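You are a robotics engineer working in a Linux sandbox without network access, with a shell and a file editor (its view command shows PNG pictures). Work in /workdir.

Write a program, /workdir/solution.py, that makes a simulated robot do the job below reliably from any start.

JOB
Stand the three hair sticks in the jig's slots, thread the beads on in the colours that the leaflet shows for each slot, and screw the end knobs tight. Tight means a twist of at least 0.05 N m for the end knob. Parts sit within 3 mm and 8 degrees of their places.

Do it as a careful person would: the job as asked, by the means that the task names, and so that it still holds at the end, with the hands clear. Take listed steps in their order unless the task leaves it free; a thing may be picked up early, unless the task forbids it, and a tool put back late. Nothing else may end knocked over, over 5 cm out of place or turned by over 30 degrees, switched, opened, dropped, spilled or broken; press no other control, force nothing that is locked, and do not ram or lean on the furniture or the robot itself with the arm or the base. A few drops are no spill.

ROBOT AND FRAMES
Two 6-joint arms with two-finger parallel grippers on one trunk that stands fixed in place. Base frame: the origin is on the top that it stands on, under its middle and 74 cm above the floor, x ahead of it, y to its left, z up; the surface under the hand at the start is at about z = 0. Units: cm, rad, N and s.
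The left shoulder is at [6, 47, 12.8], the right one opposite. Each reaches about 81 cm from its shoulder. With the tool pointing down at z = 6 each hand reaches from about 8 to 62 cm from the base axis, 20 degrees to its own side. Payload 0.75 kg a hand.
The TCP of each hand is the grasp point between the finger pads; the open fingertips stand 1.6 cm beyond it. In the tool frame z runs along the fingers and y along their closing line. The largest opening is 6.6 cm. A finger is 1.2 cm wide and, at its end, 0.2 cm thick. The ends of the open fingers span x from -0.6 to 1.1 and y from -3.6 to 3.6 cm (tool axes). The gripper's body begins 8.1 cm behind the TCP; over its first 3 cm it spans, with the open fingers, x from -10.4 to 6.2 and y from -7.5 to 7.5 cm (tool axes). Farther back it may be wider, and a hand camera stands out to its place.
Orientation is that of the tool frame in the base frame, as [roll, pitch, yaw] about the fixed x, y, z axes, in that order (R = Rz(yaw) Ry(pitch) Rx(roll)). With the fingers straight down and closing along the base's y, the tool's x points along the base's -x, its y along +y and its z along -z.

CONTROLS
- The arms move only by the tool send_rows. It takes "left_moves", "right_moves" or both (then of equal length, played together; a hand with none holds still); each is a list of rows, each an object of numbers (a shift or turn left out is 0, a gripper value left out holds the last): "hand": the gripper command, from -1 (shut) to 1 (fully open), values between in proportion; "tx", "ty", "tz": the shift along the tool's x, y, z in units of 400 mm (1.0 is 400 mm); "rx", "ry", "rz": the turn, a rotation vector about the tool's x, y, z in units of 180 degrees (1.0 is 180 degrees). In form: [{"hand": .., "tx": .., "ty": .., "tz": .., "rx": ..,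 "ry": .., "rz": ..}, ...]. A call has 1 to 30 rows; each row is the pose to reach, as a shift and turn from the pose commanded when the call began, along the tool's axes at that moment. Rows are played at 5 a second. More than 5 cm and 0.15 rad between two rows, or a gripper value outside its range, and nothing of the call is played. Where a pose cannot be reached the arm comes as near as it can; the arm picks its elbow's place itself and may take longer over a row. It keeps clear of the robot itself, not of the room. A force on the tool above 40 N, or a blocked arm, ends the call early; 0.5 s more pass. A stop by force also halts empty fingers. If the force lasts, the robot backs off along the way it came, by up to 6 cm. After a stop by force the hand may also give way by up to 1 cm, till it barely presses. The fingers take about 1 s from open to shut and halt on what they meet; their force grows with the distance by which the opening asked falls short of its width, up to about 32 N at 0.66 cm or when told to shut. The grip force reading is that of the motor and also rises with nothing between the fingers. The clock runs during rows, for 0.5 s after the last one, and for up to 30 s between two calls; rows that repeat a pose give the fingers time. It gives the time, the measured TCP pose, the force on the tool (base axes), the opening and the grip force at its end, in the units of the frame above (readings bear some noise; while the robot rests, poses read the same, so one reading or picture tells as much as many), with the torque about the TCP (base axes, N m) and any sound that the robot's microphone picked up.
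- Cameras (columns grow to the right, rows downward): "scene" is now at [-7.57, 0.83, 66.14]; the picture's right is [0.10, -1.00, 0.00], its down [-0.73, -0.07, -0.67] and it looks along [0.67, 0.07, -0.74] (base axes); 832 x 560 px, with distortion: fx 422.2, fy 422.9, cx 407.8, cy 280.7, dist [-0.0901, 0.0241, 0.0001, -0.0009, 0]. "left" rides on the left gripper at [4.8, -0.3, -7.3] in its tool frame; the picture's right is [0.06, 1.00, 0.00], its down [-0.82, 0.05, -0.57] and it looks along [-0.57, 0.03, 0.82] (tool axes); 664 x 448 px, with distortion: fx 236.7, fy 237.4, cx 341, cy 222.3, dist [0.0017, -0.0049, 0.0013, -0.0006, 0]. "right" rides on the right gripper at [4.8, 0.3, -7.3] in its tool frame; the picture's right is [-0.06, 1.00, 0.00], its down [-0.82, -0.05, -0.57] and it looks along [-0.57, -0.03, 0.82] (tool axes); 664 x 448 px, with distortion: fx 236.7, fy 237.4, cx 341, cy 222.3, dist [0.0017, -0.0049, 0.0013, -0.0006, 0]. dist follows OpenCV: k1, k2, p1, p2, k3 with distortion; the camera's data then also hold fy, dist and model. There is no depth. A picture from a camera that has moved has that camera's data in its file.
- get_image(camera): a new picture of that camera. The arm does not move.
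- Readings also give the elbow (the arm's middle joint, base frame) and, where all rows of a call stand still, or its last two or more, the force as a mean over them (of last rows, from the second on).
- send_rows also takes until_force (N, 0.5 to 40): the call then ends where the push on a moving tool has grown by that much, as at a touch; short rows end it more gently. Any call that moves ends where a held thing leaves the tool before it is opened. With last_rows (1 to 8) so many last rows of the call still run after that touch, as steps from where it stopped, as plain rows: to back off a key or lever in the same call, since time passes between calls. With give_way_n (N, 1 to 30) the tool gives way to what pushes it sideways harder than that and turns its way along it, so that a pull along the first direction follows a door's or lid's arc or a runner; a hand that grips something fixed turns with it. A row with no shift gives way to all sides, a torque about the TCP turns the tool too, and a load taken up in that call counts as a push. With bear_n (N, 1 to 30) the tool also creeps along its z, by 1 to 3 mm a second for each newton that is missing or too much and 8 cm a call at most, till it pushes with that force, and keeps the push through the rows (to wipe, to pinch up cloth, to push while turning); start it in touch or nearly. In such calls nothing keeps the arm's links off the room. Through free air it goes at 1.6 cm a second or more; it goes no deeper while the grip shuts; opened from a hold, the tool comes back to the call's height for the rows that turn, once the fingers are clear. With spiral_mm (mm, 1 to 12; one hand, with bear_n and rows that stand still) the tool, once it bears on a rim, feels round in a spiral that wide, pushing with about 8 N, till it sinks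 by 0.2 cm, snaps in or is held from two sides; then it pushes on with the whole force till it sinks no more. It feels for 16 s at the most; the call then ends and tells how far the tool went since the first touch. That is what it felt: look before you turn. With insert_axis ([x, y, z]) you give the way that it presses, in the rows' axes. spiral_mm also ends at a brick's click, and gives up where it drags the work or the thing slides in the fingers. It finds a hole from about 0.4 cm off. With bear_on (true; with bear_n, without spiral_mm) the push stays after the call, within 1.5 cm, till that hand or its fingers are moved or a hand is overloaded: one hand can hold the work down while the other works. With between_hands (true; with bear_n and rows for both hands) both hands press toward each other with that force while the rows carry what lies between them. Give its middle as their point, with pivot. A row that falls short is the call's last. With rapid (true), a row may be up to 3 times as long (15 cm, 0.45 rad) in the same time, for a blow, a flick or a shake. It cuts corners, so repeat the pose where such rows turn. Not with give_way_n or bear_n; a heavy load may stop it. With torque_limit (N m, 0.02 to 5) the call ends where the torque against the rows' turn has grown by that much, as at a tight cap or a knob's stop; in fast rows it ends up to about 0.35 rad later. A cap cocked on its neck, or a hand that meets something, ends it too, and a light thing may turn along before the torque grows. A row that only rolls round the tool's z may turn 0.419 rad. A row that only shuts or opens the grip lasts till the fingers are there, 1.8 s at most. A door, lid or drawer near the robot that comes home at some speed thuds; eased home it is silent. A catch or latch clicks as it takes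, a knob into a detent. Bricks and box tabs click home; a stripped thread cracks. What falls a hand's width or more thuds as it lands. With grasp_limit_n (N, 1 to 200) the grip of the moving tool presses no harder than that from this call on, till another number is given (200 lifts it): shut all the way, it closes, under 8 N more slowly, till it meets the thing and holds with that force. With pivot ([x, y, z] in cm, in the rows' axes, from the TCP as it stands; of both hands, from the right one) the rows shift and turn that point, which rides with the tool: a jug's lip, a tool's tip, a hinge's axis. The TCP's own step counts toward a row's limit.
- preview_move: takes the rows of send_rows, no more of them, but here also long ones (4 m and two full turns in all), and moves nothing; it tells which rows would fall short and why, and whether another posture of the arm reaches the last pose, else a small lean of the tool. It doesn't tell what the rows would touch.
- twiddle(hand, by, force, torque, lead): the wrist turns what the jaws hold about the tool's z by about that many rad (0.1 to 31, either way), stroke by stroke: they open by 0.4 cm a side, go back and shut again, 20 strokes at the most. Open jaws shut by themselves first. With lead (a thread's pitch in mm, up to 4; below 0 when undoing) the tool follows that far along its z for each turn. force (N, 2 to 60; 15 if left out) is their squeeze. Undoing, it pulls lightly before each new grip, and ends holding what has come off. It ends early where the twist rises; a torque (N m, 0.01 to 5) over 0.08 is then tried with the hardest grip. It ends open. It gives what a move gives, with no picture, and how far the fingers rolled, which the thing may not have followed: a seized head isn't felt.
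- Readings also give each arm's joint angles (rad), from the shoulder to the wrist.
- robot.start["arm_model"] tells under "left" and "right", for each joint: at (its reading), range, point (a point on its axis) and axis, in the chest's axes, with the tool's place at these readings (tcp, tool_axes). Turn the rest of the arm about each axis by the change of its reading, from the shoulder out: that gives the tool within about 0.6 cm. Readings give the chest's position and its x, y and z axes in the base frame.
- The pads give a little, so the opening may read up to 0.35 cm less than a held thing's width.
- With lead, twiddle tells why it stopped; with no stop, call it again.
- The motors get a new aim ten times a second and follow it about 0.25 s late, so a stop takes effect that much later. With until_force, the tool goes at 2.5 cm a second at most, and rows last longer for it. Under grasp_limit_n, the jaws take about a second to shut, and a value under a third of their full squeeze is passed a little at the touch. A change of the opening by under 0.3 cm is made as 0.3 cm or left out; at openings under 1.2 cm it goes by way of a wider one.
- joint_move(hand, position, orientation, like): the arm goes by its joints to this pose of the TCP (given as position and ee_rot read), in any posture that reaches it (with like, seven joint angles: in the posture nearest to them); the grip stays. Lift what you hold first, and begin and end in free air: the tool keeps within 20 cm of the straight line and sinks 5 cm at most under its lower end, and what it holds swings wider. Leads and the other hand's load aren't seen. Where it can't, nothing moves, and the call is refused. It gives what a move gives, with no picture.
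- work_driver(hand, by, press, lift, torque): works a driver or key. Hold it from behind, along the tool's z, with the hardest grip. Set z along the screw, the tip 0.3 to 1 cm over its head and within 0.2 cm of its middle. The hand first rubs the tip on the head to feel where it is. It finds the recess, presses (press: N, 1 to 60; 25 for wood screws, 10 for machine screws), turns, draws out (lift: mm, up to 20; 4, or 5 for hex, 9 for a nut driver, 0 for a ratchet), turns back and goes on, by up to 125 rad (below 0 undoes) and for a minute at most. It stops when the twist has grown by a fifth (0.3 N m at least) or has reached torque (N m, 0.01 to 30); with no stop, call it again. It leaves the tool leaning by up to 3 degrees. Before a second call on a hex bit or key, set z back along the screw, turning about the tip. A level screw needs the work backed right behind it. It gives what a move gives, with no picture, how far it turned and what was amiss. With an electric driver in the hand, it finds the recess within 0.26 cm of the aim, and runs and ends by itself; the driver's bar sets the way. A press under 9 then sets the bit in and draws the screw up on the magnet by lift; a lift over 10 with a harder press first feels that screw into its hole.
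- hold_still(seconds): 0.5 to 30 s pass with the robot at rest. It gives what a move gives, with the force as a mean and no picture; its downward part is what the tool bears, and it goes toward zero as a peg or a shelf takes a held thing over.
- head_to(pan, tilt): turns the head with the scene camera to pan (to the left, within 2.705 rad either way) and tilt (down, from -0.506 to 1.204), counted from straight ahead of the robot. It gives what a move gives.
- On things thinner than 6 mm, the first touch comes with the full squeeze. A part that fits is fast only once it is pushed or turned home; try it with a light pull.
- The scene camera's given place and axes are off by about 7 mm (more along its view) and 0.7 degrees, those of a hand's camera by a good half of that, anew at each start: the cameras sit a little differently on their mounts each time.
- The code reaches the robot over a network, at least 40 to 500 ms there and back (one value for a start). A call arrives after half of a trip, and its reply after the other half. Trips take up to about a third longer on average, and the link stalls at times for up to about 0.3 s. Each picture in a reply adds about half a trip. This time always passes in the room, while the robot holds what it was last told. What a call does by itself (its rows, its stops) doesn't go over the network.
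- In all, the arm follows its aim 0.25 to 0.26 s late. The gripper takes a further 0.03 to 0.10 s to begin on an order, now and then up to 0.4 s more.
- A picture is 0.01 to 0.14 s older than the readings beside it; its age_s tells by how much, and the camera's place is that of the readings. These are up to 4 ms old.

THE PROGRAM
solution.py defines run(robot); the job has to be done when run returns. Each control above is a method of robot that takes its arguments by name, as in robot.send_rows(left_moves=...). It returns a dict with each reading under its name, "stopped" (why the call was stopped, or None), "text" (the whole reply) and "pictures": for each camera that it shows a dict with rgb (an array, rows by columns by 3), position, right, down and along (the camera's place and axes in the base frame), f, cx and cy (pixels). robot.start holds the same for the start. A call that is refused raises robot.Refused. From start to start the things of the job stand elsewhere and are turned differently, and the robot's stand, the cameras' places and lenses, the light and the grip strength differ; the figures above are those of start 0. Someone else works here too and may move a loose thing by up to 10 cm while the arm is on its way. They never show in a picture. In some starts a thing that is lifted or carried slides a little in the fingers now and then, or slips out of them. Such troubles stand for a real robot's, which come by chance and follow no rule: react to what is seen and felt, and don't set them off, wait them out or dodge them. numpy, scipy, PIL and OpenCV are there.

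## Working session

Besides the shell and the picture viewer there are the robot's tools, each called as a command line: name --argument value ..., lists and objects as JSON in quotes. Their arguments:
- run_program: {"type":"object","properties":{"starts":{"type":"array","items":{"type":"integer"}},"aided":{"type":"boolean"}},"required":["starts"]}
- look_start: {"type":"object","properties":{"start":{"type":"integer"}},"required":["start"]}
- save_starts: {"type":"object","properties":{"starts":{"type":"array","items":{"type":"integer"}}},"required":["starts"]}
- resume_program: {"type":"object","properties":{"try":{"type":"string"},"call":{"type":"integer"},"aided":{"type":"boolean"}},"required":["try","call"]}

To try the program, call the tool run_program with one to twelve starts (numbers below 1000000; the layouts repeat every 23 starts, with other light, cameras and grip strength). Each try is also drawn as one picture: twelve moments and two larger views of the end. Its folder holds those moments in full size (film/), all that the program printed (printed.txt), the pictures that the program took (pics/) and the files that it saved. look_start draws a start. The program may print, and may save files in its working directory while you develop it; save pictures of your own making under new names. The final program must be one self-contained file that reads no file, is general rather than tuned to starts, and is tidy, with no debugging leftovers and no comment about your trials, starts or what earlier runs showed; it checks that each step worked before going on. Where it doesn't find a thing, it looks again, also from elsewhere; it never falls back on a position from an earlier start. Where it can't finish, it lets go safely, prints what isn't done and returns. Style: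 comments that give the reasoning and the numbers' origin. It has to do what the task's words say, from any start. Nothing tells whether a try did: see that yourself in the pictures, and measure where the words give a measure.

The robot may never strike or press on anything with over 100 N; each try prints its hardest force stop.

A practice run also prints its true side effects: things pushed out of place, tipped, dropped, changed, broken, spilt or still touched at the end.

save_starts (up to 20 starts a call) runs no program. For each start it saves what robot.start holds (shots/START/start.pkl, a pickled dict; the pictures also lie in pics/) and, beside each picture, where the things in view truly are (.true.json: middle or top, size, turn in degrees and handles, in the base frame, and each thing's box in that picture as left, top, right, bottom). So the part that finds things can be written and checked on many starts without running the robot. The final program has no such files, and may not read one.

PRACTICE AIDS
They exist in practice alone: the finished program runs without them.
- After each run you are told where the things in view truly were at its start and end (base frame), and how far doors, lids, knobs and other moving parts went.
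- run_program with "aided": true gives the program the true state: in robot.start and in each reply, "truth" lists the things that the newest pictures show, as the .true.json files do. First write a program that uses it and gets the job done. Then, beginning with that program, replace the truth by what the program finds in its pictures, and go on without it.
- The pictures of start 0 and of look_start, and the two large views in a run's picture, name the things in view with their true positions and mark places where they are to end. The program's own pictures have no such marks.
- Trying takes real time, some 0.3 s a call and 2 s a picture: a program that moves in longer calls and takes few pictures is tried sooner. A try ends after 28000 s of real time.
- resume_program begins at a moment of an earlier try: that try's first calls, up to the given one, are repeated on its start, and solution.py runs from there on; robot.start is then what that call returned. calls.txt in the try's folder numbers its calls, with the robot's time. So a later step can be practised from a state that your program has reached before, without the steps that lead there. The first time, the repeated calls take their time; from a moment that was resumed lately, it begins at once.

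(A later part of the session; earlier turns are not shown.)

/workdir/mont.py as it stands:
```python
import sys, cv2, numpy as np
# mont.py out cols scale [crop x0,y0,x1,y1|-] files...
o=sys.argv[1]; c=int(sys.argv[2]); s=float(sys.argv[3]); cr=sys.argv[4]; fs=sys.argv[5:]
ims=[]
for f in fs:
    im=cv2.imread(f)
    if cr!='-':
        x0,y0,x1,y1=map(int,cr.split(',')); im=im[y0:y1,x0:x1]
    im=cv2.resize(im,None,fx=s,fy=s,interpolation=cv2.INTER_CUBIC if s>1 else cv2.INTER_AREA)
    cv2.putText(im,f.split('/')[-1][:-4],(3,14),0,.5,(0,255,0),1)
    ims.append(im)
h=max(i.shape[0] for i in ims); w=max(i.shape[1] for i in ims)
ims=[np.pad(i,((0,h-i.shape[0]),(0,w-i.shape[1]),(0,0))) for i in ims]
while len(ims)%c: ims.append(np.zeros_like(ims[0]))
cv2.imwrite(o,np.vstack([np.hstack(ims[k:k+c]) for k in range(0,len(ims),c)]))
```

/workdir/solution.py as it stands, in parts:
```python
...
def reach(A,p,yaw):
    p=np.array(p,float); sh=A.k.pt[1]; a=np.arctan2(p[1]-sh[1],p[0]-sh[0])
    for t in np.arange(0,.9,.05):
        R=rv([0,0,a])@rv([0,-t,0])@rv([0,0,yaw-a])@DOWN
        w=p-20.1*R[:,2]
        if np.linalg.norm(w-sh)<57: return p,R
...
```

View /workdir/v/a.png

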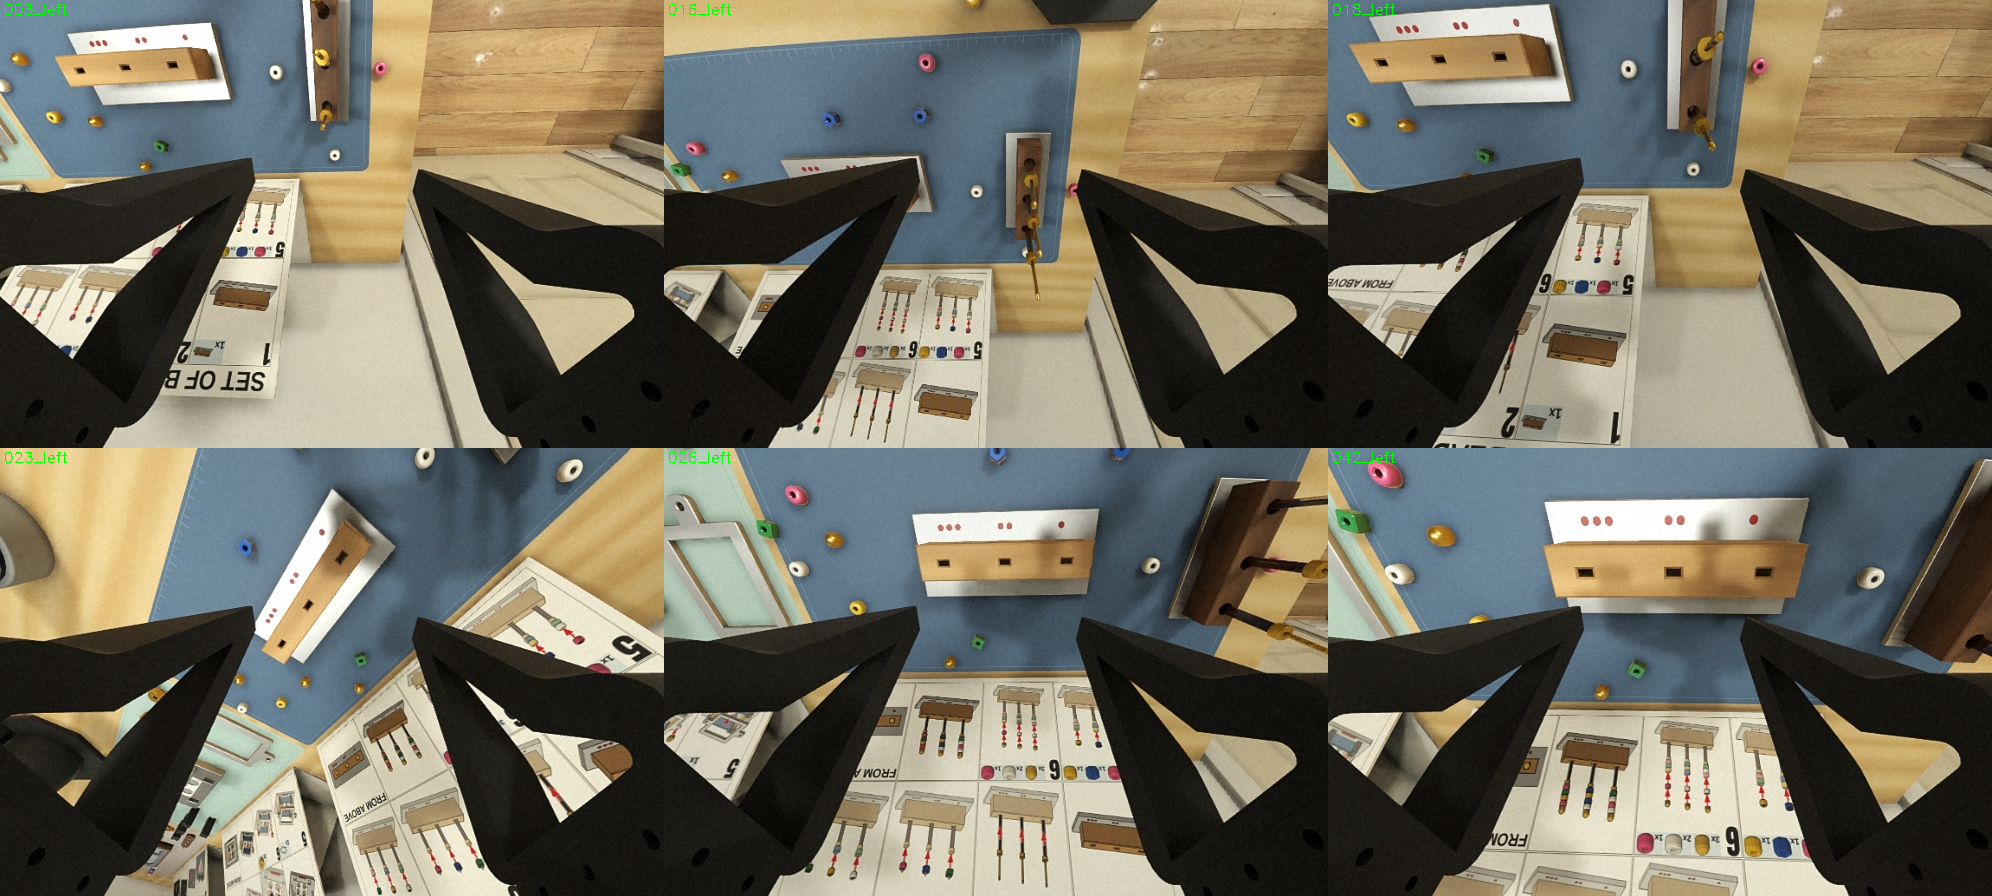

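```bash
cd /workdir; python mont.py v/a.png 3 1.5 130,0,560,448 runs/005_start0/pics/0{03,05,08,10,12,15}_left.png; python - <<'E'
import json,pickle
t=json.load(open('shots/0/pics/000_scene.true.json'))
t=t if isinstance(t,list) else t[[k for k in t][0]]
print(type(t)); print([x for x in t if 'stick' in x['name']][0]); print([x for x in t if 'knob' in x['name']][0])
s=pickle.load(open('shots/0/start.pkl','rb')); print(s.keys()); print(s['arm_model']['left'])
E
cat runs/005_start0/calls.txt | head -20; cat dev/e3.py
```

```text
<class 'float'>
1 1.8 s send_rows
2 3.1 s send_rows
3 3.2 s get_image
4 4.8 s send_rows
5 4.9 s get_image
6 6.0 s send_rows
7 6.2 s get_image
8 8.3 s send_rows
9 8.4 s get_image
10 10.4 s send_rows
11 10.5 s get_image
12 13.2 s send_rows
13 13.4 s get_image
14 16.9 s send_rows
15 19.4 s send_rows
16 19.6 s get_image
17 19.8 s get_image
18 21.1 s send_rows
19 21.2 s get_image
20 23.7 s send_rows
def run(robot):
    log=[]
    L=Arm2(robot,'left',log); R=Arm2(robot,'right',log)
    try:
        L.go([29.3,39.9,24],down(0),hand=0.)
        L.go([29.3,39.9,21],down(0)); L.pic()
        L.go([29.3,39.9,14],down(0)); L.pic()
        L.go([29.2,39.9,11.2],down(0)); L.pic(); print(L.p)
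        r=L.grip(-1.,grasp_limit_n=15); print(r['left_gripper_width'],r['left_grasp_force'],r['time_s']); L.pic()
        L.go([29.2,39.9,20],down(0),step=2); L.pic()
        L.go([24,15,25],down(0)); L.pic()
        R.go([25,-20,22],down(1.2,.6))
        R.go([21,3,20],down(1.3,.96)); R.pic(); L.pic('scene')
        R.go([22,8,19],down(1.3,.96)); R.pic()
        for y in [-.5,-1,-1.5,-2]:
            L.go([24,15,25],down(y)); R.pic()
        R.go([22,8,14],down(1.3,.9)); R.pic()
        for y in [-1.5,-1,-.5,0]:
            L.go([24,15,25],down(y)); R.pic()
        R.go([21,2,27],down(1.3,.96)); R.pic()
        L.go([24,15,25],down(-1.85)); R.pic()
        R.go([25,-20,22],down(1.2,.6))
        L.go([33,17,22],down(0)); L.pic()
        rng=np.random.default_rng(0)
        for i in range(10):
            t=np.array([33,17,20])+rng.uniform(-.4,.4,3)
            for k in range(3):
                L.go(t,down(0)); print(i,k,L.p-t,np.degrees(logR(L.R@DOWN.T)))
            for k in range(3):
                t[2]-=.5; L.go(t,down(0),step=.25); print('   down',L.p-t)
        print(L.x*1000)
    finally:
        pickle.dump(log,open('log.pkl','wb'))Traceback (most recent call last):
  File "<stdin>", line 4, in <module>
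TypeError: 'float' object is not iterable
```

View /workdir/v/a.png

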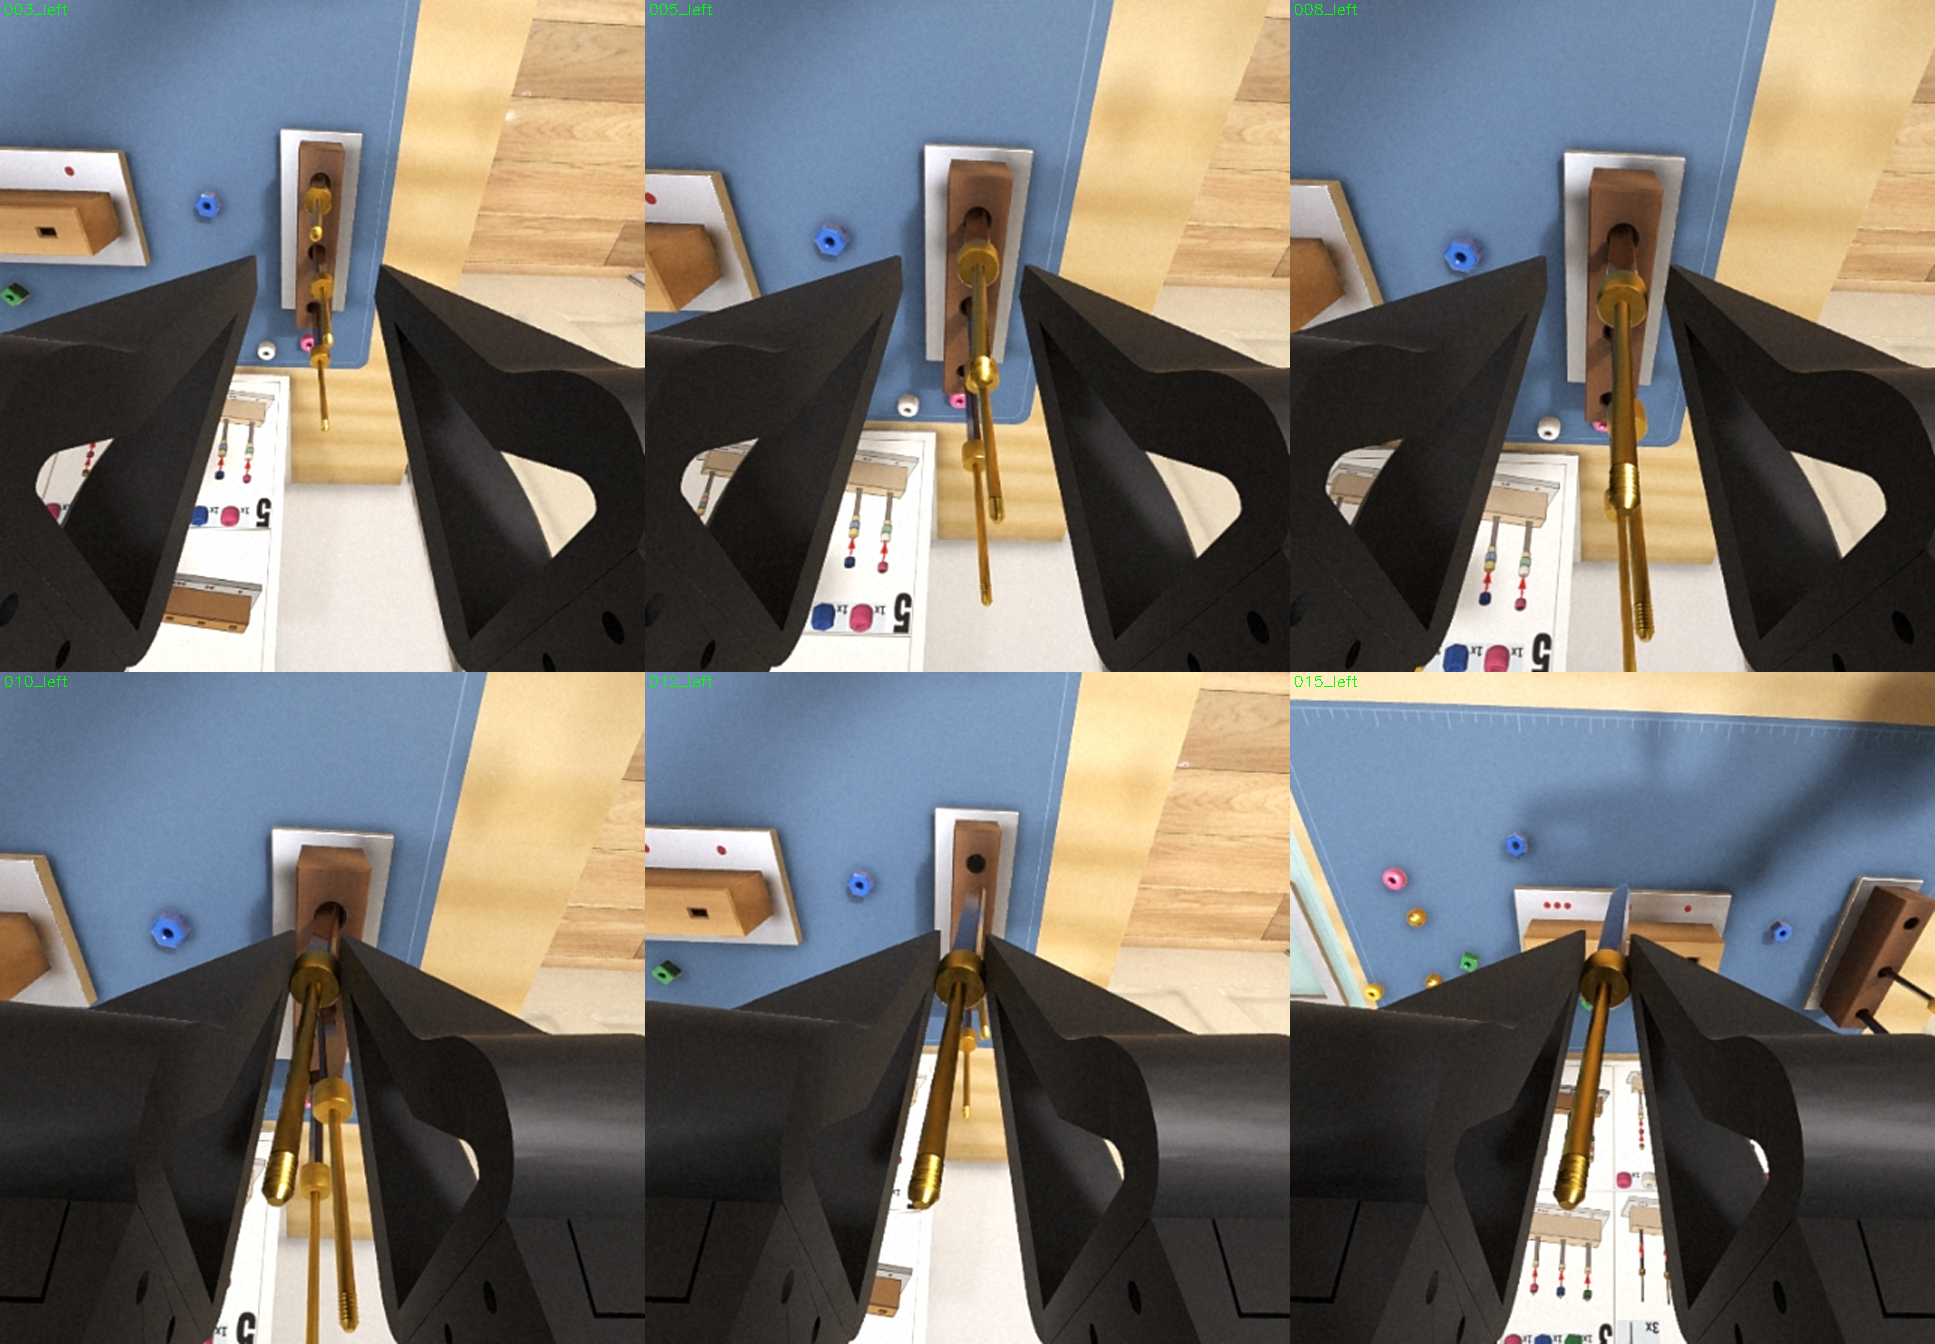

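```bash
cd /workdir; python - <<'E'
import json,pickle
t=json.load(open('shots/0/pics/000_scene.true.json'))
print(t.keys())
t=t['things']
print([x for x in t if 'stick' in x['name']][0]); print([x for x in t if 'knob' in x['name']][0])
s=pickle.load(open('shots/0/start.pkl','rb')); print(s.keys()); print(s['arm_model']['left'])
log=pickle.load(open('runs/005_start0/log.pkl','rb'))
for e in log:
    if e['tag']=='pic' and 'truth' in e['r']:
        tr=e['r']['truth']
        print([(x['centre'],x['size'],x.get('turn_deg',x.get('turn'))) for x in tr if 'stick' in x['name']][:1])
print(log[0]['r']['text'])
print(log[0]['r'].keys())
E
```

```text
dict_keys(['time_s', 'things'])
{'name': 'hair stick', 'centre': [29.3, 40.2, 8.6], 'size': [1.3, 1.3, 15.5], 'yaw': -66.0, 'tilt': 3, 'foot_top_z': [0.8, 16.3], 'box': [177, 300, 206, 343]}
{'name': 'end knob', 'centre': [31.8, -1.7, 0.7], 'size': [1.4, 1.4, 1.5], 'yaw': -160.0, 'tilt': 0, 'foot_top_z': [0.0, 1.5], 'box': [437, 364, 446, 373]}
dict_keys(['stopped', 'text', 'time_s', 'left_position', 'left_ee_rot', 'left_force', 'left_ft_torque', 'left_gripper_width', 'left_grasp_force', 'left_joint angles', 'left_elbow', 'right_position', 'right_ee_rot', 'right_force', 'right_ft_torque', 'right_gripper_width', 'right_grasp_force', 'right_joint angles', 'right_elbow', 'chest position', 'chest axes', 'head pan, tilt', 'pictures', 'arm_model'])
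{'at': [0.06336, -0.08831, 0.0, 1.39365, -0.00262, 1.85179, 0.06231], 'range': [[-3.05433, 3.05433], [-1.81514, 1.22173], [0.0, 0.0], [0.03491, 3.10669], [-3.05433, 3.05433], [-1.8326, 2.19911], [-3.05433, 3.05433]], 'point': [[6.0, 47.0, -4.8], [6.0, 47.0, 0.0], [6.0, 47.0, 0.0], [9.28, 46.79, 30.41], [28.54, 45.57, 35.66], [38.17, 44.96, 38.28], [38.01, 45.0, 27.81]], 'axis': [[0.0, 0.0, -1.0], [0.0633, 0.998, 0.0], [0.0, 0.0, 0.0], [0.0633, 0.998, 0.0], [-0.9631, 0.0611, -0.2622], [0.0626, 0.998, 0.0025], [0.0155, -0.0035, 0.9999]], 'slides': [False, False, False, False, False, False, False], 'tcp': [37.87, 45.03, 18.31], 'tool_axes': [[-0.9999, -0.0004, 0.0147], [-0.0004, 1.0, 0.0035], [-0.0147, 0.0035, -0.9999]]}
[([29.3, 40.2, 8.6], [1.3, 1.3, 15.5], None)]
[([29.3, 40.2, 8.6], [1.3, 1.3, 15.5], None)]
[([29.3, 40.2, 8.6], [1.3, 1.3, 15.5], None)]
[([29.3, 40.0, 8.5], [1.3, 1.3, 15.5], None)]
[([29.1, 39.9, 17.5], [1.3, 1.3, 15.5], None)]
[([24.2, 15.3, 22.2], [1.3, 1.3, 15.5], None)]
[([24.2, 15.2, 22.2], [1.3, 1.3, 15.5], None)]
[([24.2, 15.2, 22.2], [1.3, 1.3, 15.5], None)]
[([24.3, 15.1, 22.2], [1.3, 1.3, 15.5], None)]
[([24.2, 15.5, 22.1], [1.3, 1.3, 15.5], None)]
[([24.0, 15.2, 22.3], [1.3, 1.3, 15.5], None)]
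[([24.3, 15.2, 22.4], [1.3, 1.3, 15.5], None)]
[([24.5, 15.2, 22.4], [1.3, 1.3, 15.5], None)]
[([23.9, 15.0, 22.5], [1.3, 1.3, 15.5], None)]
[([23.7, 14.9, 22.5], [1.3, 1.3, 15.5], None)]
[([24.0, 15.0, 22.4], [1.3, 1.3, 15.5], None)]
[([24.1, 15.3, 22.4], [1.3, 1.3, 15.5], None)]
[([24.0, 15.3, 22.4], [1.3, 1.3, 15.5], None)]
[([24.0, 15.3, 22.4], [1.3, 1.3, 15.5], None)]
[([23.9, 15.1, 22.5], [1.3, 1.3, 15.5], None)]
[([33.2, 17.1, 19.5], [1.3, 1.3, 15.5], None)]
time_s: 1.8
left_position: [29.11, 39.69, 24.15]
left_ee_rot: [-3.133, -0.004, -3.14]
left_force: [3.9, -1.4, 2.1]
left_ft_torque: [0.07, 0.11, 0.02]
left_gripper_width: 3.3
left_grasp_force: 0.1
left_joint angles: [0.298, -0.384, 0.0, 1.911, 0.009, 1.614, 0.3]
left_elbow: [0.5, 48.71, 42.91]
right_position: [39.53, -47.03, 20.31]
right_ee_rot: [-3.14, -0.014, -3.138]
right_force: [-0.2, -0.4, 0.9]
right_ft_torque: [-0.02, 0.06, 0.02]
right_gripper_width: 6.59
right_grasp_force: 0.1
right_joint angles: [0.0, -0.066, 0.0, 1.733, -0.002, 1.491, -0.003]
right_elbow: [10.0, -46.99, 43.11]
left joints allow a turn about the tool's z of: [3.316, -2.618]
chest position: [0.02, -0.0, 12.8]
chest axes: [[1.0, 0.0, 0.0], [0.0, 1.0, 0.0], [0.0, 0.0, 1.0]]
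head pan, tilt: [0.098, 0.831]
dict_keys(['stopped', 'text', 'time_s', 'left_position', 'left_ee_rot', 'left_force', 'left_ft_torque', 'left_gripper_width', 'left_grasp_force', 'left_joint angles', 'left_elbow', 'right_position', 'right_ee_rot', 'right_force', 'right_ft_torque', 'right_gripper_width', 'right_grasp_force', 'right_joint angles', 'right_elbow', "left joints allow a turn about the tool's z of", 'chest position', 'chest axes', 'head pan, tilt', 'truth', 'pictures'])
```

```bash
cd /workdir; python mont.py v/a.png 3 7 305,125,385,225 runs/005_start0/pics/0{12,15,52}_left.png; python mont.py v/b.png 6 2 270,60,420,330 runs/005_start0/pics/0{22,24,27,29,31,34,36,38,41,43,45,48}_right.png; python - <<'E'
import cv2,numpy as np
a=cv2.imread('/workdir/v/a.png');b=cv2.imread('/workdir/v/b.png')
w=max(a.shape[1],b.shape[1])
cv2.imwrite('/workdir/v/a.png',np.vstack([np.pad(i,((0,0),(0,w-i.shape[1]),(0,0))) for i in (a,b)]))
E
```

```text
(no output)
```

View /workdir/v/a.png

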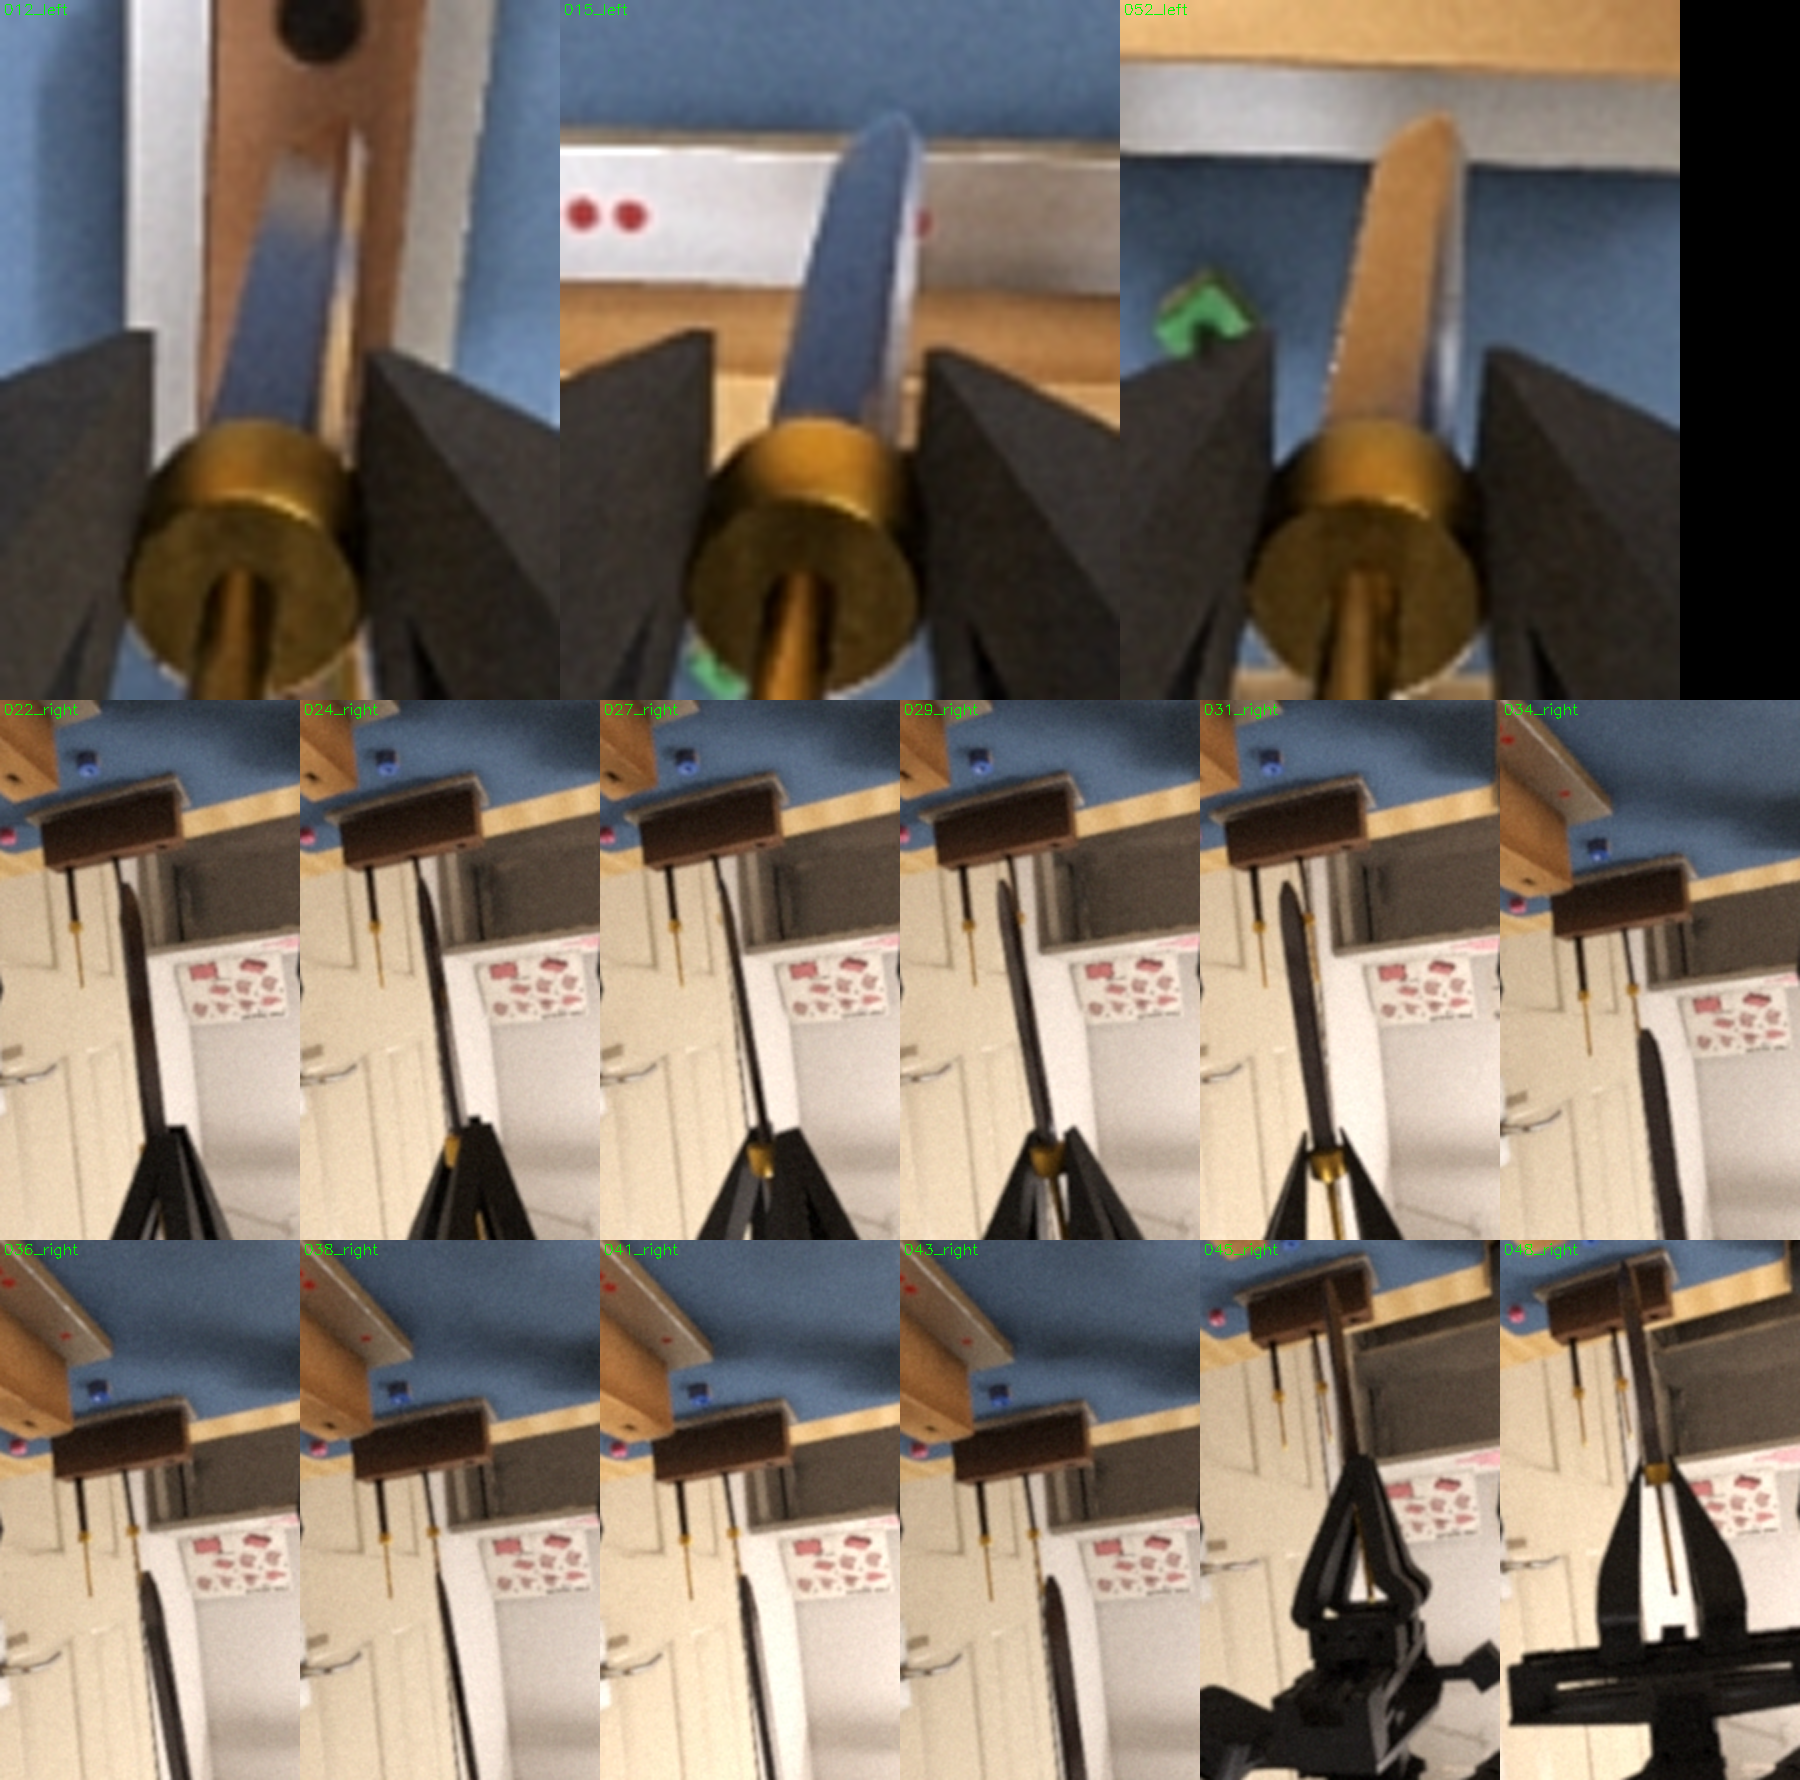

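```bash
mkdir -p /workdir/src; cd /workdir; cat > src/s1_geom.py <<'E'
import itertools

import cv2
import numpy as np
from scipy import ndimage
from scipy.optimize import least_squares
from scipy.spatial import ConvexHull
from scipy.spatial.transform import Rotation

cv2.setNumThreads(1)


class Trouble(Exception):
    """A step did not work out; the text says which."""


# ---------------------------------------------------------------- geometry
# Lengths are in cm and angles in rad. A pose is a 4 x 4 matrix.

UP = np.array([0.0, 0.0, 1.0])
FINGERS_DOWN = np.diag([-1.0, 1.0, -1.0])


def turn(vector):
    return cv2.Rodrigues(np.asarray(vector, float))[0]


def turn_vector(matrix):
    return Rotation.from_matrix(matrix[:3, :3]).as_rotvec()


def pose(rotation=np.eye(3), position=(0, 0, 0)):
    result = np.eye(4)
    result[:3, :3], result[:3, 3] = rotation, position
    return result


def inverse(frame):
    return pose(frame[:3, :3].T, -frame[:3, :3].T @ frame[:3, 3])


def apply(frame, points):
    return np.asarray(points, float) @ frame[:3, :3].T + frame[:3, 3]


def nudge(six):
    """The pose for a shift (first three numbers) and a turn vector (last three)."""
    return pose(turn(six[3:6]), six[:3])


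def six_of(frame):
    return np.r_[frame[:3, 3], turn_vector(frame)]


def flat(x, y, yaw, z=0.0):
    return pose(turn([0, 0, yaw]), (x, y, z))


def moved(frame, shift):
    return pose(frame[:3, :3], frame[:3, 3] + shift)


def pointing_down(position, yaw=0.0, tilt=0.0):
    """A tool pose with the fingers down; tilt swings their tips away from the camera's side."""
    return pose(turn([0, 0, yaw]) @ turn([0, -tilt, 0]) @ FINGERS_DOWN, position)


def norm(vectors):
    return np.linalg.norm(vectors, axis=-1)


def unit(vectors):
    vectors = np.asarray(vectors, float)
    return vectors / (norm(vectors)[..., None] + 1e-12)


def swing(source, target):
    """The shortest turn that takes one direction to another."""
    axis = np.cross(unit(source), unit(target))
    return turn(unit(axis) * np.arctan2(norm(axis), unit(source) @ unit(target)))


def wrap(angle, period=2 * np.pi):
    return (angle + period / 2) % period - period / 2


def heading(vector):
    return np.arctan2(vector[1], vector[0])
E
cat > src/s3_arm.py <<'E'


# ---------------------------------------------------------------- the arms

JOINTS = [0, 1, 3, 4, 5, 6]     # of the seven readings the third is a joint with no range
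FULL_OPENING = 6.6
WRIST_TO_TCP = 20.1             # from the arm model
LEAST_ELBOW = 0.6               # the elbow is straight at 0.2; nearer to that, poses get touchy


class Arm:
    """One arm, driven in joint space so that friction and zero errors can be allowed for."""

    def __init__(self, robot, side):
        self.robot, self.side = robot, side
        model, chest = robot.start["arm_model"][side], np.array(robot.start["chest position"])
        self.model_angles = np.array(model["at"])[JOINTS]
        self.limits = np.array(model["range"])[JOINTS]
        self.points = np.array(model["point"])[JOINTS] + chest
        self.axes = unit(np.array(model["axis"])[JOINTS])
        self.model_tool = pose(Rotation.from_matrix(np.transpose(model["tool_axes"])).as_matrix(),
                               np.array(model["tcp"]) + chest)
        self.shoulder = self.points[1]
        self.zero = np.zeros(6)             # true joint angle minus its reading
        self.mount = np.eye(4)              # the hand camera in the tool frame
        # Each joint rests short of its command by  offset + friction * (sign of its last motion).
        # Both are tracked by a Kalman filter; the first guesses are typical readings, in mrad.
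        self.lag = np.array([[0, 0, 0, 0, 0, 0], [3, 11, 8.5, 10, 3.5, 3]]).T / 1000
        self.lag_cov = np.array([np.diag(v) ** 2 for v in zip([3, 10, 10, 4, 5, 3], [1.5, 4, 3, 4, 2, 1.5])]) / 1e6
        self.read(robot.start)
        self.command, self.in_step = self.q.copy(), False

    # -- kinematics

    def chain(self, q):
        """Joint axes, points on them, and the tool's pose at the true angles q."""
        rotation, shift, axes, points = np.eye(3), np.zeros(3), np.empty((6, 3)), np.empty((6, 3))
        for i in range(6):
            axes[i], points[i] = rotation @ self.axes[i], rotation @ self.points[i] + shift
            step = turn(axes[i] * (q[i] - self.model_angles[i]))
            rotation, shift = step @ rotation, step @ (shift - points[i]) + points[i]
        return axes, points, pose(rotation, shift) @ self.model_tool

    def invert(self, goal, q):
        """Damped Newton steps from q; a turn of 1 rad counts as 20 cm."""
        for _ in range(30):
            axes, points, tool = self.chain(q)
            error = np.r_[goal[:3, 3] - tool[:3, 3], 20 * turn_vector(goal[:3, :3] @ tool[:3, :3].T)]
            if norm(error) < 1e-3:
                return q, True
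            jacobian = np.vstack([np.cross(axes, tool[:3, 3] - points).T, 20 * axes.T])
            step = np.linalg.solve(jacobian.T @ jacobian + 0.01 * np.eye(6), jacobian.T @ error)
            q = q + step * min(1, 0.4 / np.abs(step).max())
        return q, False

    def tool(self, q=None):
        return self.chain((self.q if q is None else q) + self.zero)[2]

    def solve(self, goal, near=None):
        """The readings at which the tool is truly at goal (elbow up), or None if out of reach."""
        wrist = goal[:3, 3] - WRIST_TO_TCP * goal[:3, 2] - self.shoulder
        if not 18 < norm(wrist) < 60:
            return None
        if near is None:
            bend = 2 * np.arccos(norm(wrist) / 60.6)            # both links are 30.3 long
            lift = np.pi / 2 - np.arcsin(wrist[2] / norm(wrist)) - bend / 2
            near = np.array([-heading(wrist), lift - 0.2, bend + 0.2, 0, np.pi - lift - bend, 0])
            near[5] = wrap(near[0] + heading(goal[:3, 1]) - np.pi / 2)
        q, found = self.invert(goal, near + self.zero)
        q = q - self.zero
        inside = np.all(q > self.limits[:, 0] + 0.08) and np.all(q < self.limits[:, 1] - 0.08)
        return q if found and inside and q[2] > LEAST_ELBOW else None

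    # -- talking to the robot

    def read(self, reply):
        """The pose is read more finely than the angles, so the angles are refined from it."""
        self.reply = reply
        tool = pose(Rotation.from_euler("xyz", reply[self.side + "_ee_rot"]).as_matrix(),
                    reply[self.side + "_position"])
        self.q = self.invert(tool, np.array(reply[self.side + "_joint angles"])[JOINTS])[0]
        self.width = reply[self.side + "_gripper_width"]
        self.squeeze = reply[self.side + "_grasp_force"]

    def get_in_step(self):
        """Rows count from the commanded pose, which is not reported; an absolute move fixes it."""
        self.command = self.q + self.lag[:, 0]
        tool = self.chain(self.command)[2]
        self.read(self.robot.joint_move(
            hand=self.side, position=tool[:3, 3].tolist(), like=np.insert(self.command, 2, 0).tolist(),
            orientation=Rotation.from_matrix(tool[:3, :3]).as_euler("xyz").tolist()))
        self.in_step = True

    def send(self, commands, opening=None, **options):
        """Plays joint commands as rows, 30 to a call. Returns whether all were played."""
        for first in range(0, len(commands), 30):
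            origin, rows = inverse(self.chain(self.command)[2]), []
            for q in commands[first:first + 30]:
                row = six_of(origin @ self.chain(q)[2]) / [40, 40, 40, np.pi, np.pi, np.pi]
                rows.append(dict(zip(("tx", "ty", "tz", "rx", "ry", "rz"), row.tolist())))
                if opening is not None:
                    rows[-1]["hand"] = float(2 * opening / FULL_OPENING - 1)
            self.read(self.robot.send_rows(**{self.side + "_moves": rows}, **options))
            self.command = q
            if self.reply["stopped"]:           # after a stop the measured pose is the commanded one
                self.command, self.in_step = self.q.copy(), False
                return False
        return True

    def follow(self, path, speed=3.0, free=True, **options):
        """Runs through joint readings at up to speed cm a row, easing in and out.

        In free air the lag that is left at the end trains the friction model."""
        path = np.vstack([self.q, path])
        tools = [self.tool(q) for q in path]
        steps = [six_of(inverse(a) @ b) for a, b in zip(tools, tools[1:])]
        rows = np.r_[0, np.cumsum([max(norm(s[:3]) / speed, norm(s[3:]) / min(0.11, speed / 12), 1e-6)
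                                   for s in steps])]
        pace = np.ones(int(np.ceil(rows[-1])) + 1)
        pace[0], pace[-1] = 0.6, 0.4
        commands, last, run = [], self.q, np.zeros(6)
        for at in np.cumsum(pace) * rows[-1] / pace.sum():
            q = np.array([np.interp(at, rows, path[:, j]) for j in range(6)])
            run = np.where((q - last) * run > 0, run + q - last, q - last)
            commands.append(q + self.lag[:, 0] + self.lag[:, 1] * np.clip(run / 0.001, -1, 1))
            last = q
        done = self.send(commands + commands[-1:], **options)
        travel = norm((self.q - path[0])[:5])
        # The offsets come from gravity, so they drift as the posture changes, most in the big joints.
        self.lag_cov[:, 0, 0] += (np.array([5, 40, 40, 5, 20, 3]) / 1000 * travel) ** 2 + 3e-4 ** 2
        for j in range(6):
            if done and free and min(abs(run[j]), np.abs(self.q[j] - path[:, j]).max()) > 0.002:
                seen = np.array([1, np.sign(run[j])])
                gain = self.lag_cov[j] @ seen / (seen @ self.lag_cov[j] @ seen + 0.002 ** 2)
                self.lag[j] += gain * (self.command[j] - self.q[j] - seen @ self.lag[j])
                self.lag_cov[j] -= np.outer(gain, seen @ self.lag_cov[j])
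        return done

    def straight(self, goal, q=None):
        """Joint readings along the straight line to goal, or None if it leaves the reach."""
        q = self.q if q is None else q
        start, path = self.tool(q), []
        six = six_of(inverse(start) @ goal)
        count = int(max(norm(six[:3]) / 1.5, norm(six[3:]) / 0.15)) + 1
        for k in range(1, count + 1):
            q = self.solve(start @ nudge(six * k / count), q)
            if q is None:
                return None
            path.append(q)
        return path

    def go(self, goal, **options):
        path = self.straight(goal)
        if path is None:
            raise Trouble(f"the {self.side} hand cannot reach {goal[:3, 3].round(1)}")
        return self.follow(path, **options)

    def grip(self, opening, **options):
        self.send([self.command] * 2, opening, **options)
E
cat > dev/x1.py <<'E'
import pickle
np.set_printoptions(precision=2, suppress=True, linewidth=170)
def run(robot):
    L=Arm(robot,'left'); x,j,M0=pickle.load(open('/workdir/v/cal.pkl','rb'))['1','left']; L.zero=x[:6]; print(j)
    L.get_in_step()
    def truth(name='hair stick'):
        r=robot.get_image(camera='left'); return [t for t in r['truth'] if t['name']==name]
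    L.go(pointing_down([25,40,25]),opening=3.)
    S=sorted(truth(),key=lambda t:t['centre'][0]); print(S)
    c=np.array(S[0]['centre'])
    L.go(pointing_down([*c[:2],20])); L.go(pointing_down([*c[:2],14]),speed=2); L.go(pointing_down([*c[:2],11.3]),speed=1); truth()
    L.grip(0,grasp_limit_n=15); print(L.width,L.squeeze,truth()[0])
    L.go(pointing_down([*c[:2],19]),speed=2)
    L.go(pointing_down([c[0]-8,c[1]-8,19])); 
    for dx in (-3,-1,3,5):
        L.go(pointing_down([j[0]+dx,j[1],19])); print(truth()[0])
    rng=np.random.default_rng(0); E=[]
    for i in range(8):
        t=np.array([j[0],j[1],21])+rng.uniform(-.4,.4,3); e=[]
        for k in range(4):
            t[2]-=.7; L.go(pointing_down(t),speed=.5); e+=list(L.tool()[:3,3]-t)
        for k in range(2):
            L.go(pointing_down(t),speed=.5); e+=list(L.tool()[:3,3]-t)
        print(np.array(e)*10)
    print(L.lag.T*1000)
E
cat src/s1_geom.py src/s3_arm.py dev/x1.py > solution.py
```

```text
(no output)
```

run_program --starts '[1]' --aided true

```text
start 1: the program ran to its end; ended at 90 s after 67 calls; force stops 0; side effects: hs stick0 is still touched; picture: runs/007_start1/film.png
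truly, at the start (base frame, cm): hair stick middle [28.7, 40.4, 8.6], turned -67.0 degrees; green bead middle [29.7, -8.6, 0.6], turned 159.0 degrees; white bead middle [34.3, 33.4, 0.6], turned 71.0 degrees; pink bead middle [26.9, -4.0, 0.6], turned 169.0 degrees; white bead middle [45.5, 40.6, 0.6], turned -120.0 degrees; hair stick middle [33.3, 40.6, 8.6], turned -132.0 degrees; blue bead middle [24.1, 16.4, 0.6], turned -117.0 degrees; yellow bead middle [38.5, -1.7, 0.6], turned 146.0 degrees; blue bead middle [24.1, 27.7, 0.6], turned 27.0 degrees; white bead middle [33.8, -7.1, 0.6], turned -178.0 degrees; hair stick middle [38.2, 40.5, 8.6], turned -22.0 degrees; pink bead middle [34.3, 47.1, 0.6], turned -3.0 degrees; green bead middle [43.4, 13.1, 0.6], turned -30.0 degrees; yellow bead middle [13.8, 35.1, 0.6], turned 158.0 degrees; pink bead middle [18.9, 29.5, 0.6], turned 41.0 degrees; end knob middle [46.6, 8.8, 0.7], turned -61.0 degrees
truly, at the end (base frame, cm): hair stick middle [32.3, 17.0, 15.7], turned -69.0 degrees; green bead middle [29.7, -8.6, 0.6], turned 159.0 degrees; white bead middle [34.3, 33.4, 0.6], turned 71.0 degrees; pink bead middle [26.9, -4.0, 0.6], turned 169.0 degrees; white bead middle [45.5, 40.6, 0.6], turned -120.0 degrees; hair stick middle [33.3, 40.6, 8.6], turned -132.0 degrees; blue bead middle [24.1, 16.4, 0.6], turned -117.0 degrees; yellow bead middle [38.5, -1.7, 0.6], turned 146.0 degrees; blue bead middle [24.1, 27.7, 0.6], turned 27.0 degrees; white bead middle [33.8, -7.1, 0.6], turned -178.0 degrees; hair stick middle [38.2, 40.5, 8.6], turned -22.0 degrees; pink bead middle [34.3, 47.1, 0.6], turned -3.0 degrees; green bead middle [43.4, 13.1, 0.6], turned -30.0 degrees; yellow bead middle [13.8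, 35.1, 0.6], turned 158.0 degrees; pink bead middle [18.9, 29.5, 0.6], turned 41.0 degrees; end knob middle [46.6, 8.8, 0.7], turned -61.0 degrees
[32.94 16.94  0.  ]
[{'name': 'hair stick', 'centre': [28.7, 40.4, 8.6], 'size': [1.3, 1.3, 15.5], 'yaw': -67.0, 'tilt': 3, 'foot_top_z': [0.8, 16.3]}, {'name': 'hair stick', 'centre': [33.3, 40.6, 8.6], 'size': [1.3, 1.3, 15.5], 'yaw': -132.0, 'tilt': 3, 'foot_top_z': [0.8, 16.3]}, {'name': 'hair stick', 'centre': [38.2, 40.5, 8.6], 'size': [1.3, 1.3, 15.5], 'yaw': -22.0, 'tilt': 3, 'foot_top_z': [0.8, 16.3]}]
1.2 13.0 {'name': 'hair stick', 'centre': [28.7, 40.4, 8.6], 'size': [1.3, 1.3, 15.5], 'yaw': -68.0, 'tilt': 2, 'foot_top_z': [0.8, 16.4]}
{'name': 'hair stick', 'centre': [29.5, 16.7, 16.1], 'size': [1.3, 1.3, 15.5], 'yaw': -68.0, 'tilt': 2, 'foot_top_z': [8.3, 23.9]}
{'name': 'hair stick', 'centre': [31.8, 17.2, 16.6], 'size': [1.3, 1.3, 15.5], 'yaw': -68.0, 'tilt': 2, 'foot_top_z': [8.8, 24.4]}
{'name': 'hair stick', 'centre': [35.6, 17.1, 16.6], 'size': [1.3, 1.3, 15.5], 'yaw': -68.0, 'tilt': 2, 'foot_top_z': [8.8, 24.4]}
{'name': 'hair stick', 'centre': [37.7, 17.0, 16.5], 'size': [1.3, 1.3, 15.5], 'yaw': -68.0, 'tilt': 2, 'foot_top_z': [8.7, 24.3]}
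[-0.1  -0.56 -3.06 -1.01 -0.16  0.45 -0.74  1.09 -0.13 -0.31 -0.57  1.77 -0.01 -0.28  1.2   0.87  0.84 -0.42]
[-0.1  -1.07  1.22  0.36  0.47 -1.11  0.37 -0.4   0.13  0.56 -0.17  0.74  0.07 -0.27  0.24 -0.14  0.12 -0.15]
[ 0.05  1.06 -0.12 -0.05  0.89 -1.09  0.77 -0.53  0.02 -0.34 -0.4   1.61  0.15  0.26 -1.43  0.85  0.16  1.74]
[-0.16 -0.42 -0.14 -0.08  0.1  -1.22  0.12  0.13 -1.4   0.53 -0.43  0.31  0.92  0.09  0.07 -0.08 -0.02  0.67]
[ 0.39 -0.2  -1.27 -0.14  0.63  1.96  0.16  0.06 -0.68  0.34  0.7   0.09 -0.25  0.08  0.14  0.94  1.01  0.17]
[-0.4  -0.07  0.49 -0.3  -0.75  0.13 -0.32 -0.12 -1.38  0.19 -0.27  0.69 -0.22  0.02  0.51 -0.12  0.12  0.04]
[ 0.46  0.3  -0.16  0.26  0.12  1.47  0.45  0.18  1.23 -0.56  0.9   0.08  0.66 -0.49 -0.4  -0.14 -0.2  -0.21]
[-1.06  0.08  1.34  0.72  0.43 -0.06 -0.17 -0.16  1.69 -0.59  0.38 -1.    0.51  0.39 -1.48  0.13 -0.52 -1.56]
[[ -0.24 -15.83  -8.4    0.83  -1.16   1.56]
 [  1.36  11.74   6.16   3.38   2.98   2.53]]
```

```bash
cd /workdir; python - <<'E'
import json,numpy as np,cv2
for s in range(12):
    t=json.load(open(f'shots/{s}/pics/000_scene.true.json'))['things']
    S=sorted([x for x in t if 'stick' in x['name']],key=lambda x:x['centre'][0])
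    if len(S)<2: print(s,S); continue
    d=np.subtract(S[-1]['centre'],S[0]['centre']); a=np.degrees(np.arctan2(d[1],d[0]))
    print(s,round(a),[(x['centre'][:2],round(x['yaw']-a),x['tilt']) for x in S])
a=cv2.imread('runs/005_start0/pics/031_right.png')[135:335,325:395]
b=cv2.imread('runs/005_start0/pics/048_right.png')[60:260,310:380]
c=cv2.imread('runs/005_start0/pics/027_right.png')[135:335,315:385]
d=cv2.imread('runs/005_start0/pics/015_left.png')[170:370,290:360]
cv2.imwrite('v/a.png',cv2.resize(np.hstack([a,b,c,d]),None,fx=6,fy=6,interpolation=cv2.INTER_CUBIC))
E
```

```text
0 2 [([29.3, 40.2], -68, 3), ([33.8, 40.5], -133, 3), ([38.8, 40.6], -23, 3)]
1 1 [([28.7, 40.4], -68, 3), ([33.3, 40.6], -133, 3), ([38.2, 40.5], -23, 3)]
2 -25 [([38.3, 36.4], -68, 3), ([42.4, 34.6], -133, 3), ([46.8, 32.4], -23, 3)]
3 -2 [([33.9, 39.5], -68, 3), ([38.5, 39.5], -133, 3), ([43.4, 39.1], -23, 3)]
4 1 [([28.9, 39.6], -69, 3), ([33.5, 39.8], -134, 3), ([38.4, 39.7], -24, 3)]
5 8 [([34.8, 40.7], -68, 3), ([39.3, 41.4], -133, 3), ([44.2, 42.0], -23, 3)]
6 18 [([20.5, 38.4], -68, 3), ([24.8, 39.9], -133, 3), ([29.6, 41.3], -23, 3)]
7 -5 [([30.0, 47.0], -68, 3), ([34.6, 46.7], -133, 3), ([39.4, 46.1], -23, 3)]
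8 17 [([34.8, 41.4], -68, 3), ([39.1, 42.9], -133, 3), ([43.9, 44.2], -23, 3)]
9 10 [([26.5, 32.0], -68, 3), ([31.0, 32.9], -133, 3), ([35.8, 33.6], -23, 3)]
10 -5 [([31.8, 38.9], -68, 3), ([36.4, 38.6], -133, 3), ([41.2, 38.0], -23, 3)]
11 -19 [([27.4, 44.1], -67, 3), ([31.7, 42.8], -132, 3), ([36.3, 41.1], -22, 3)]
```

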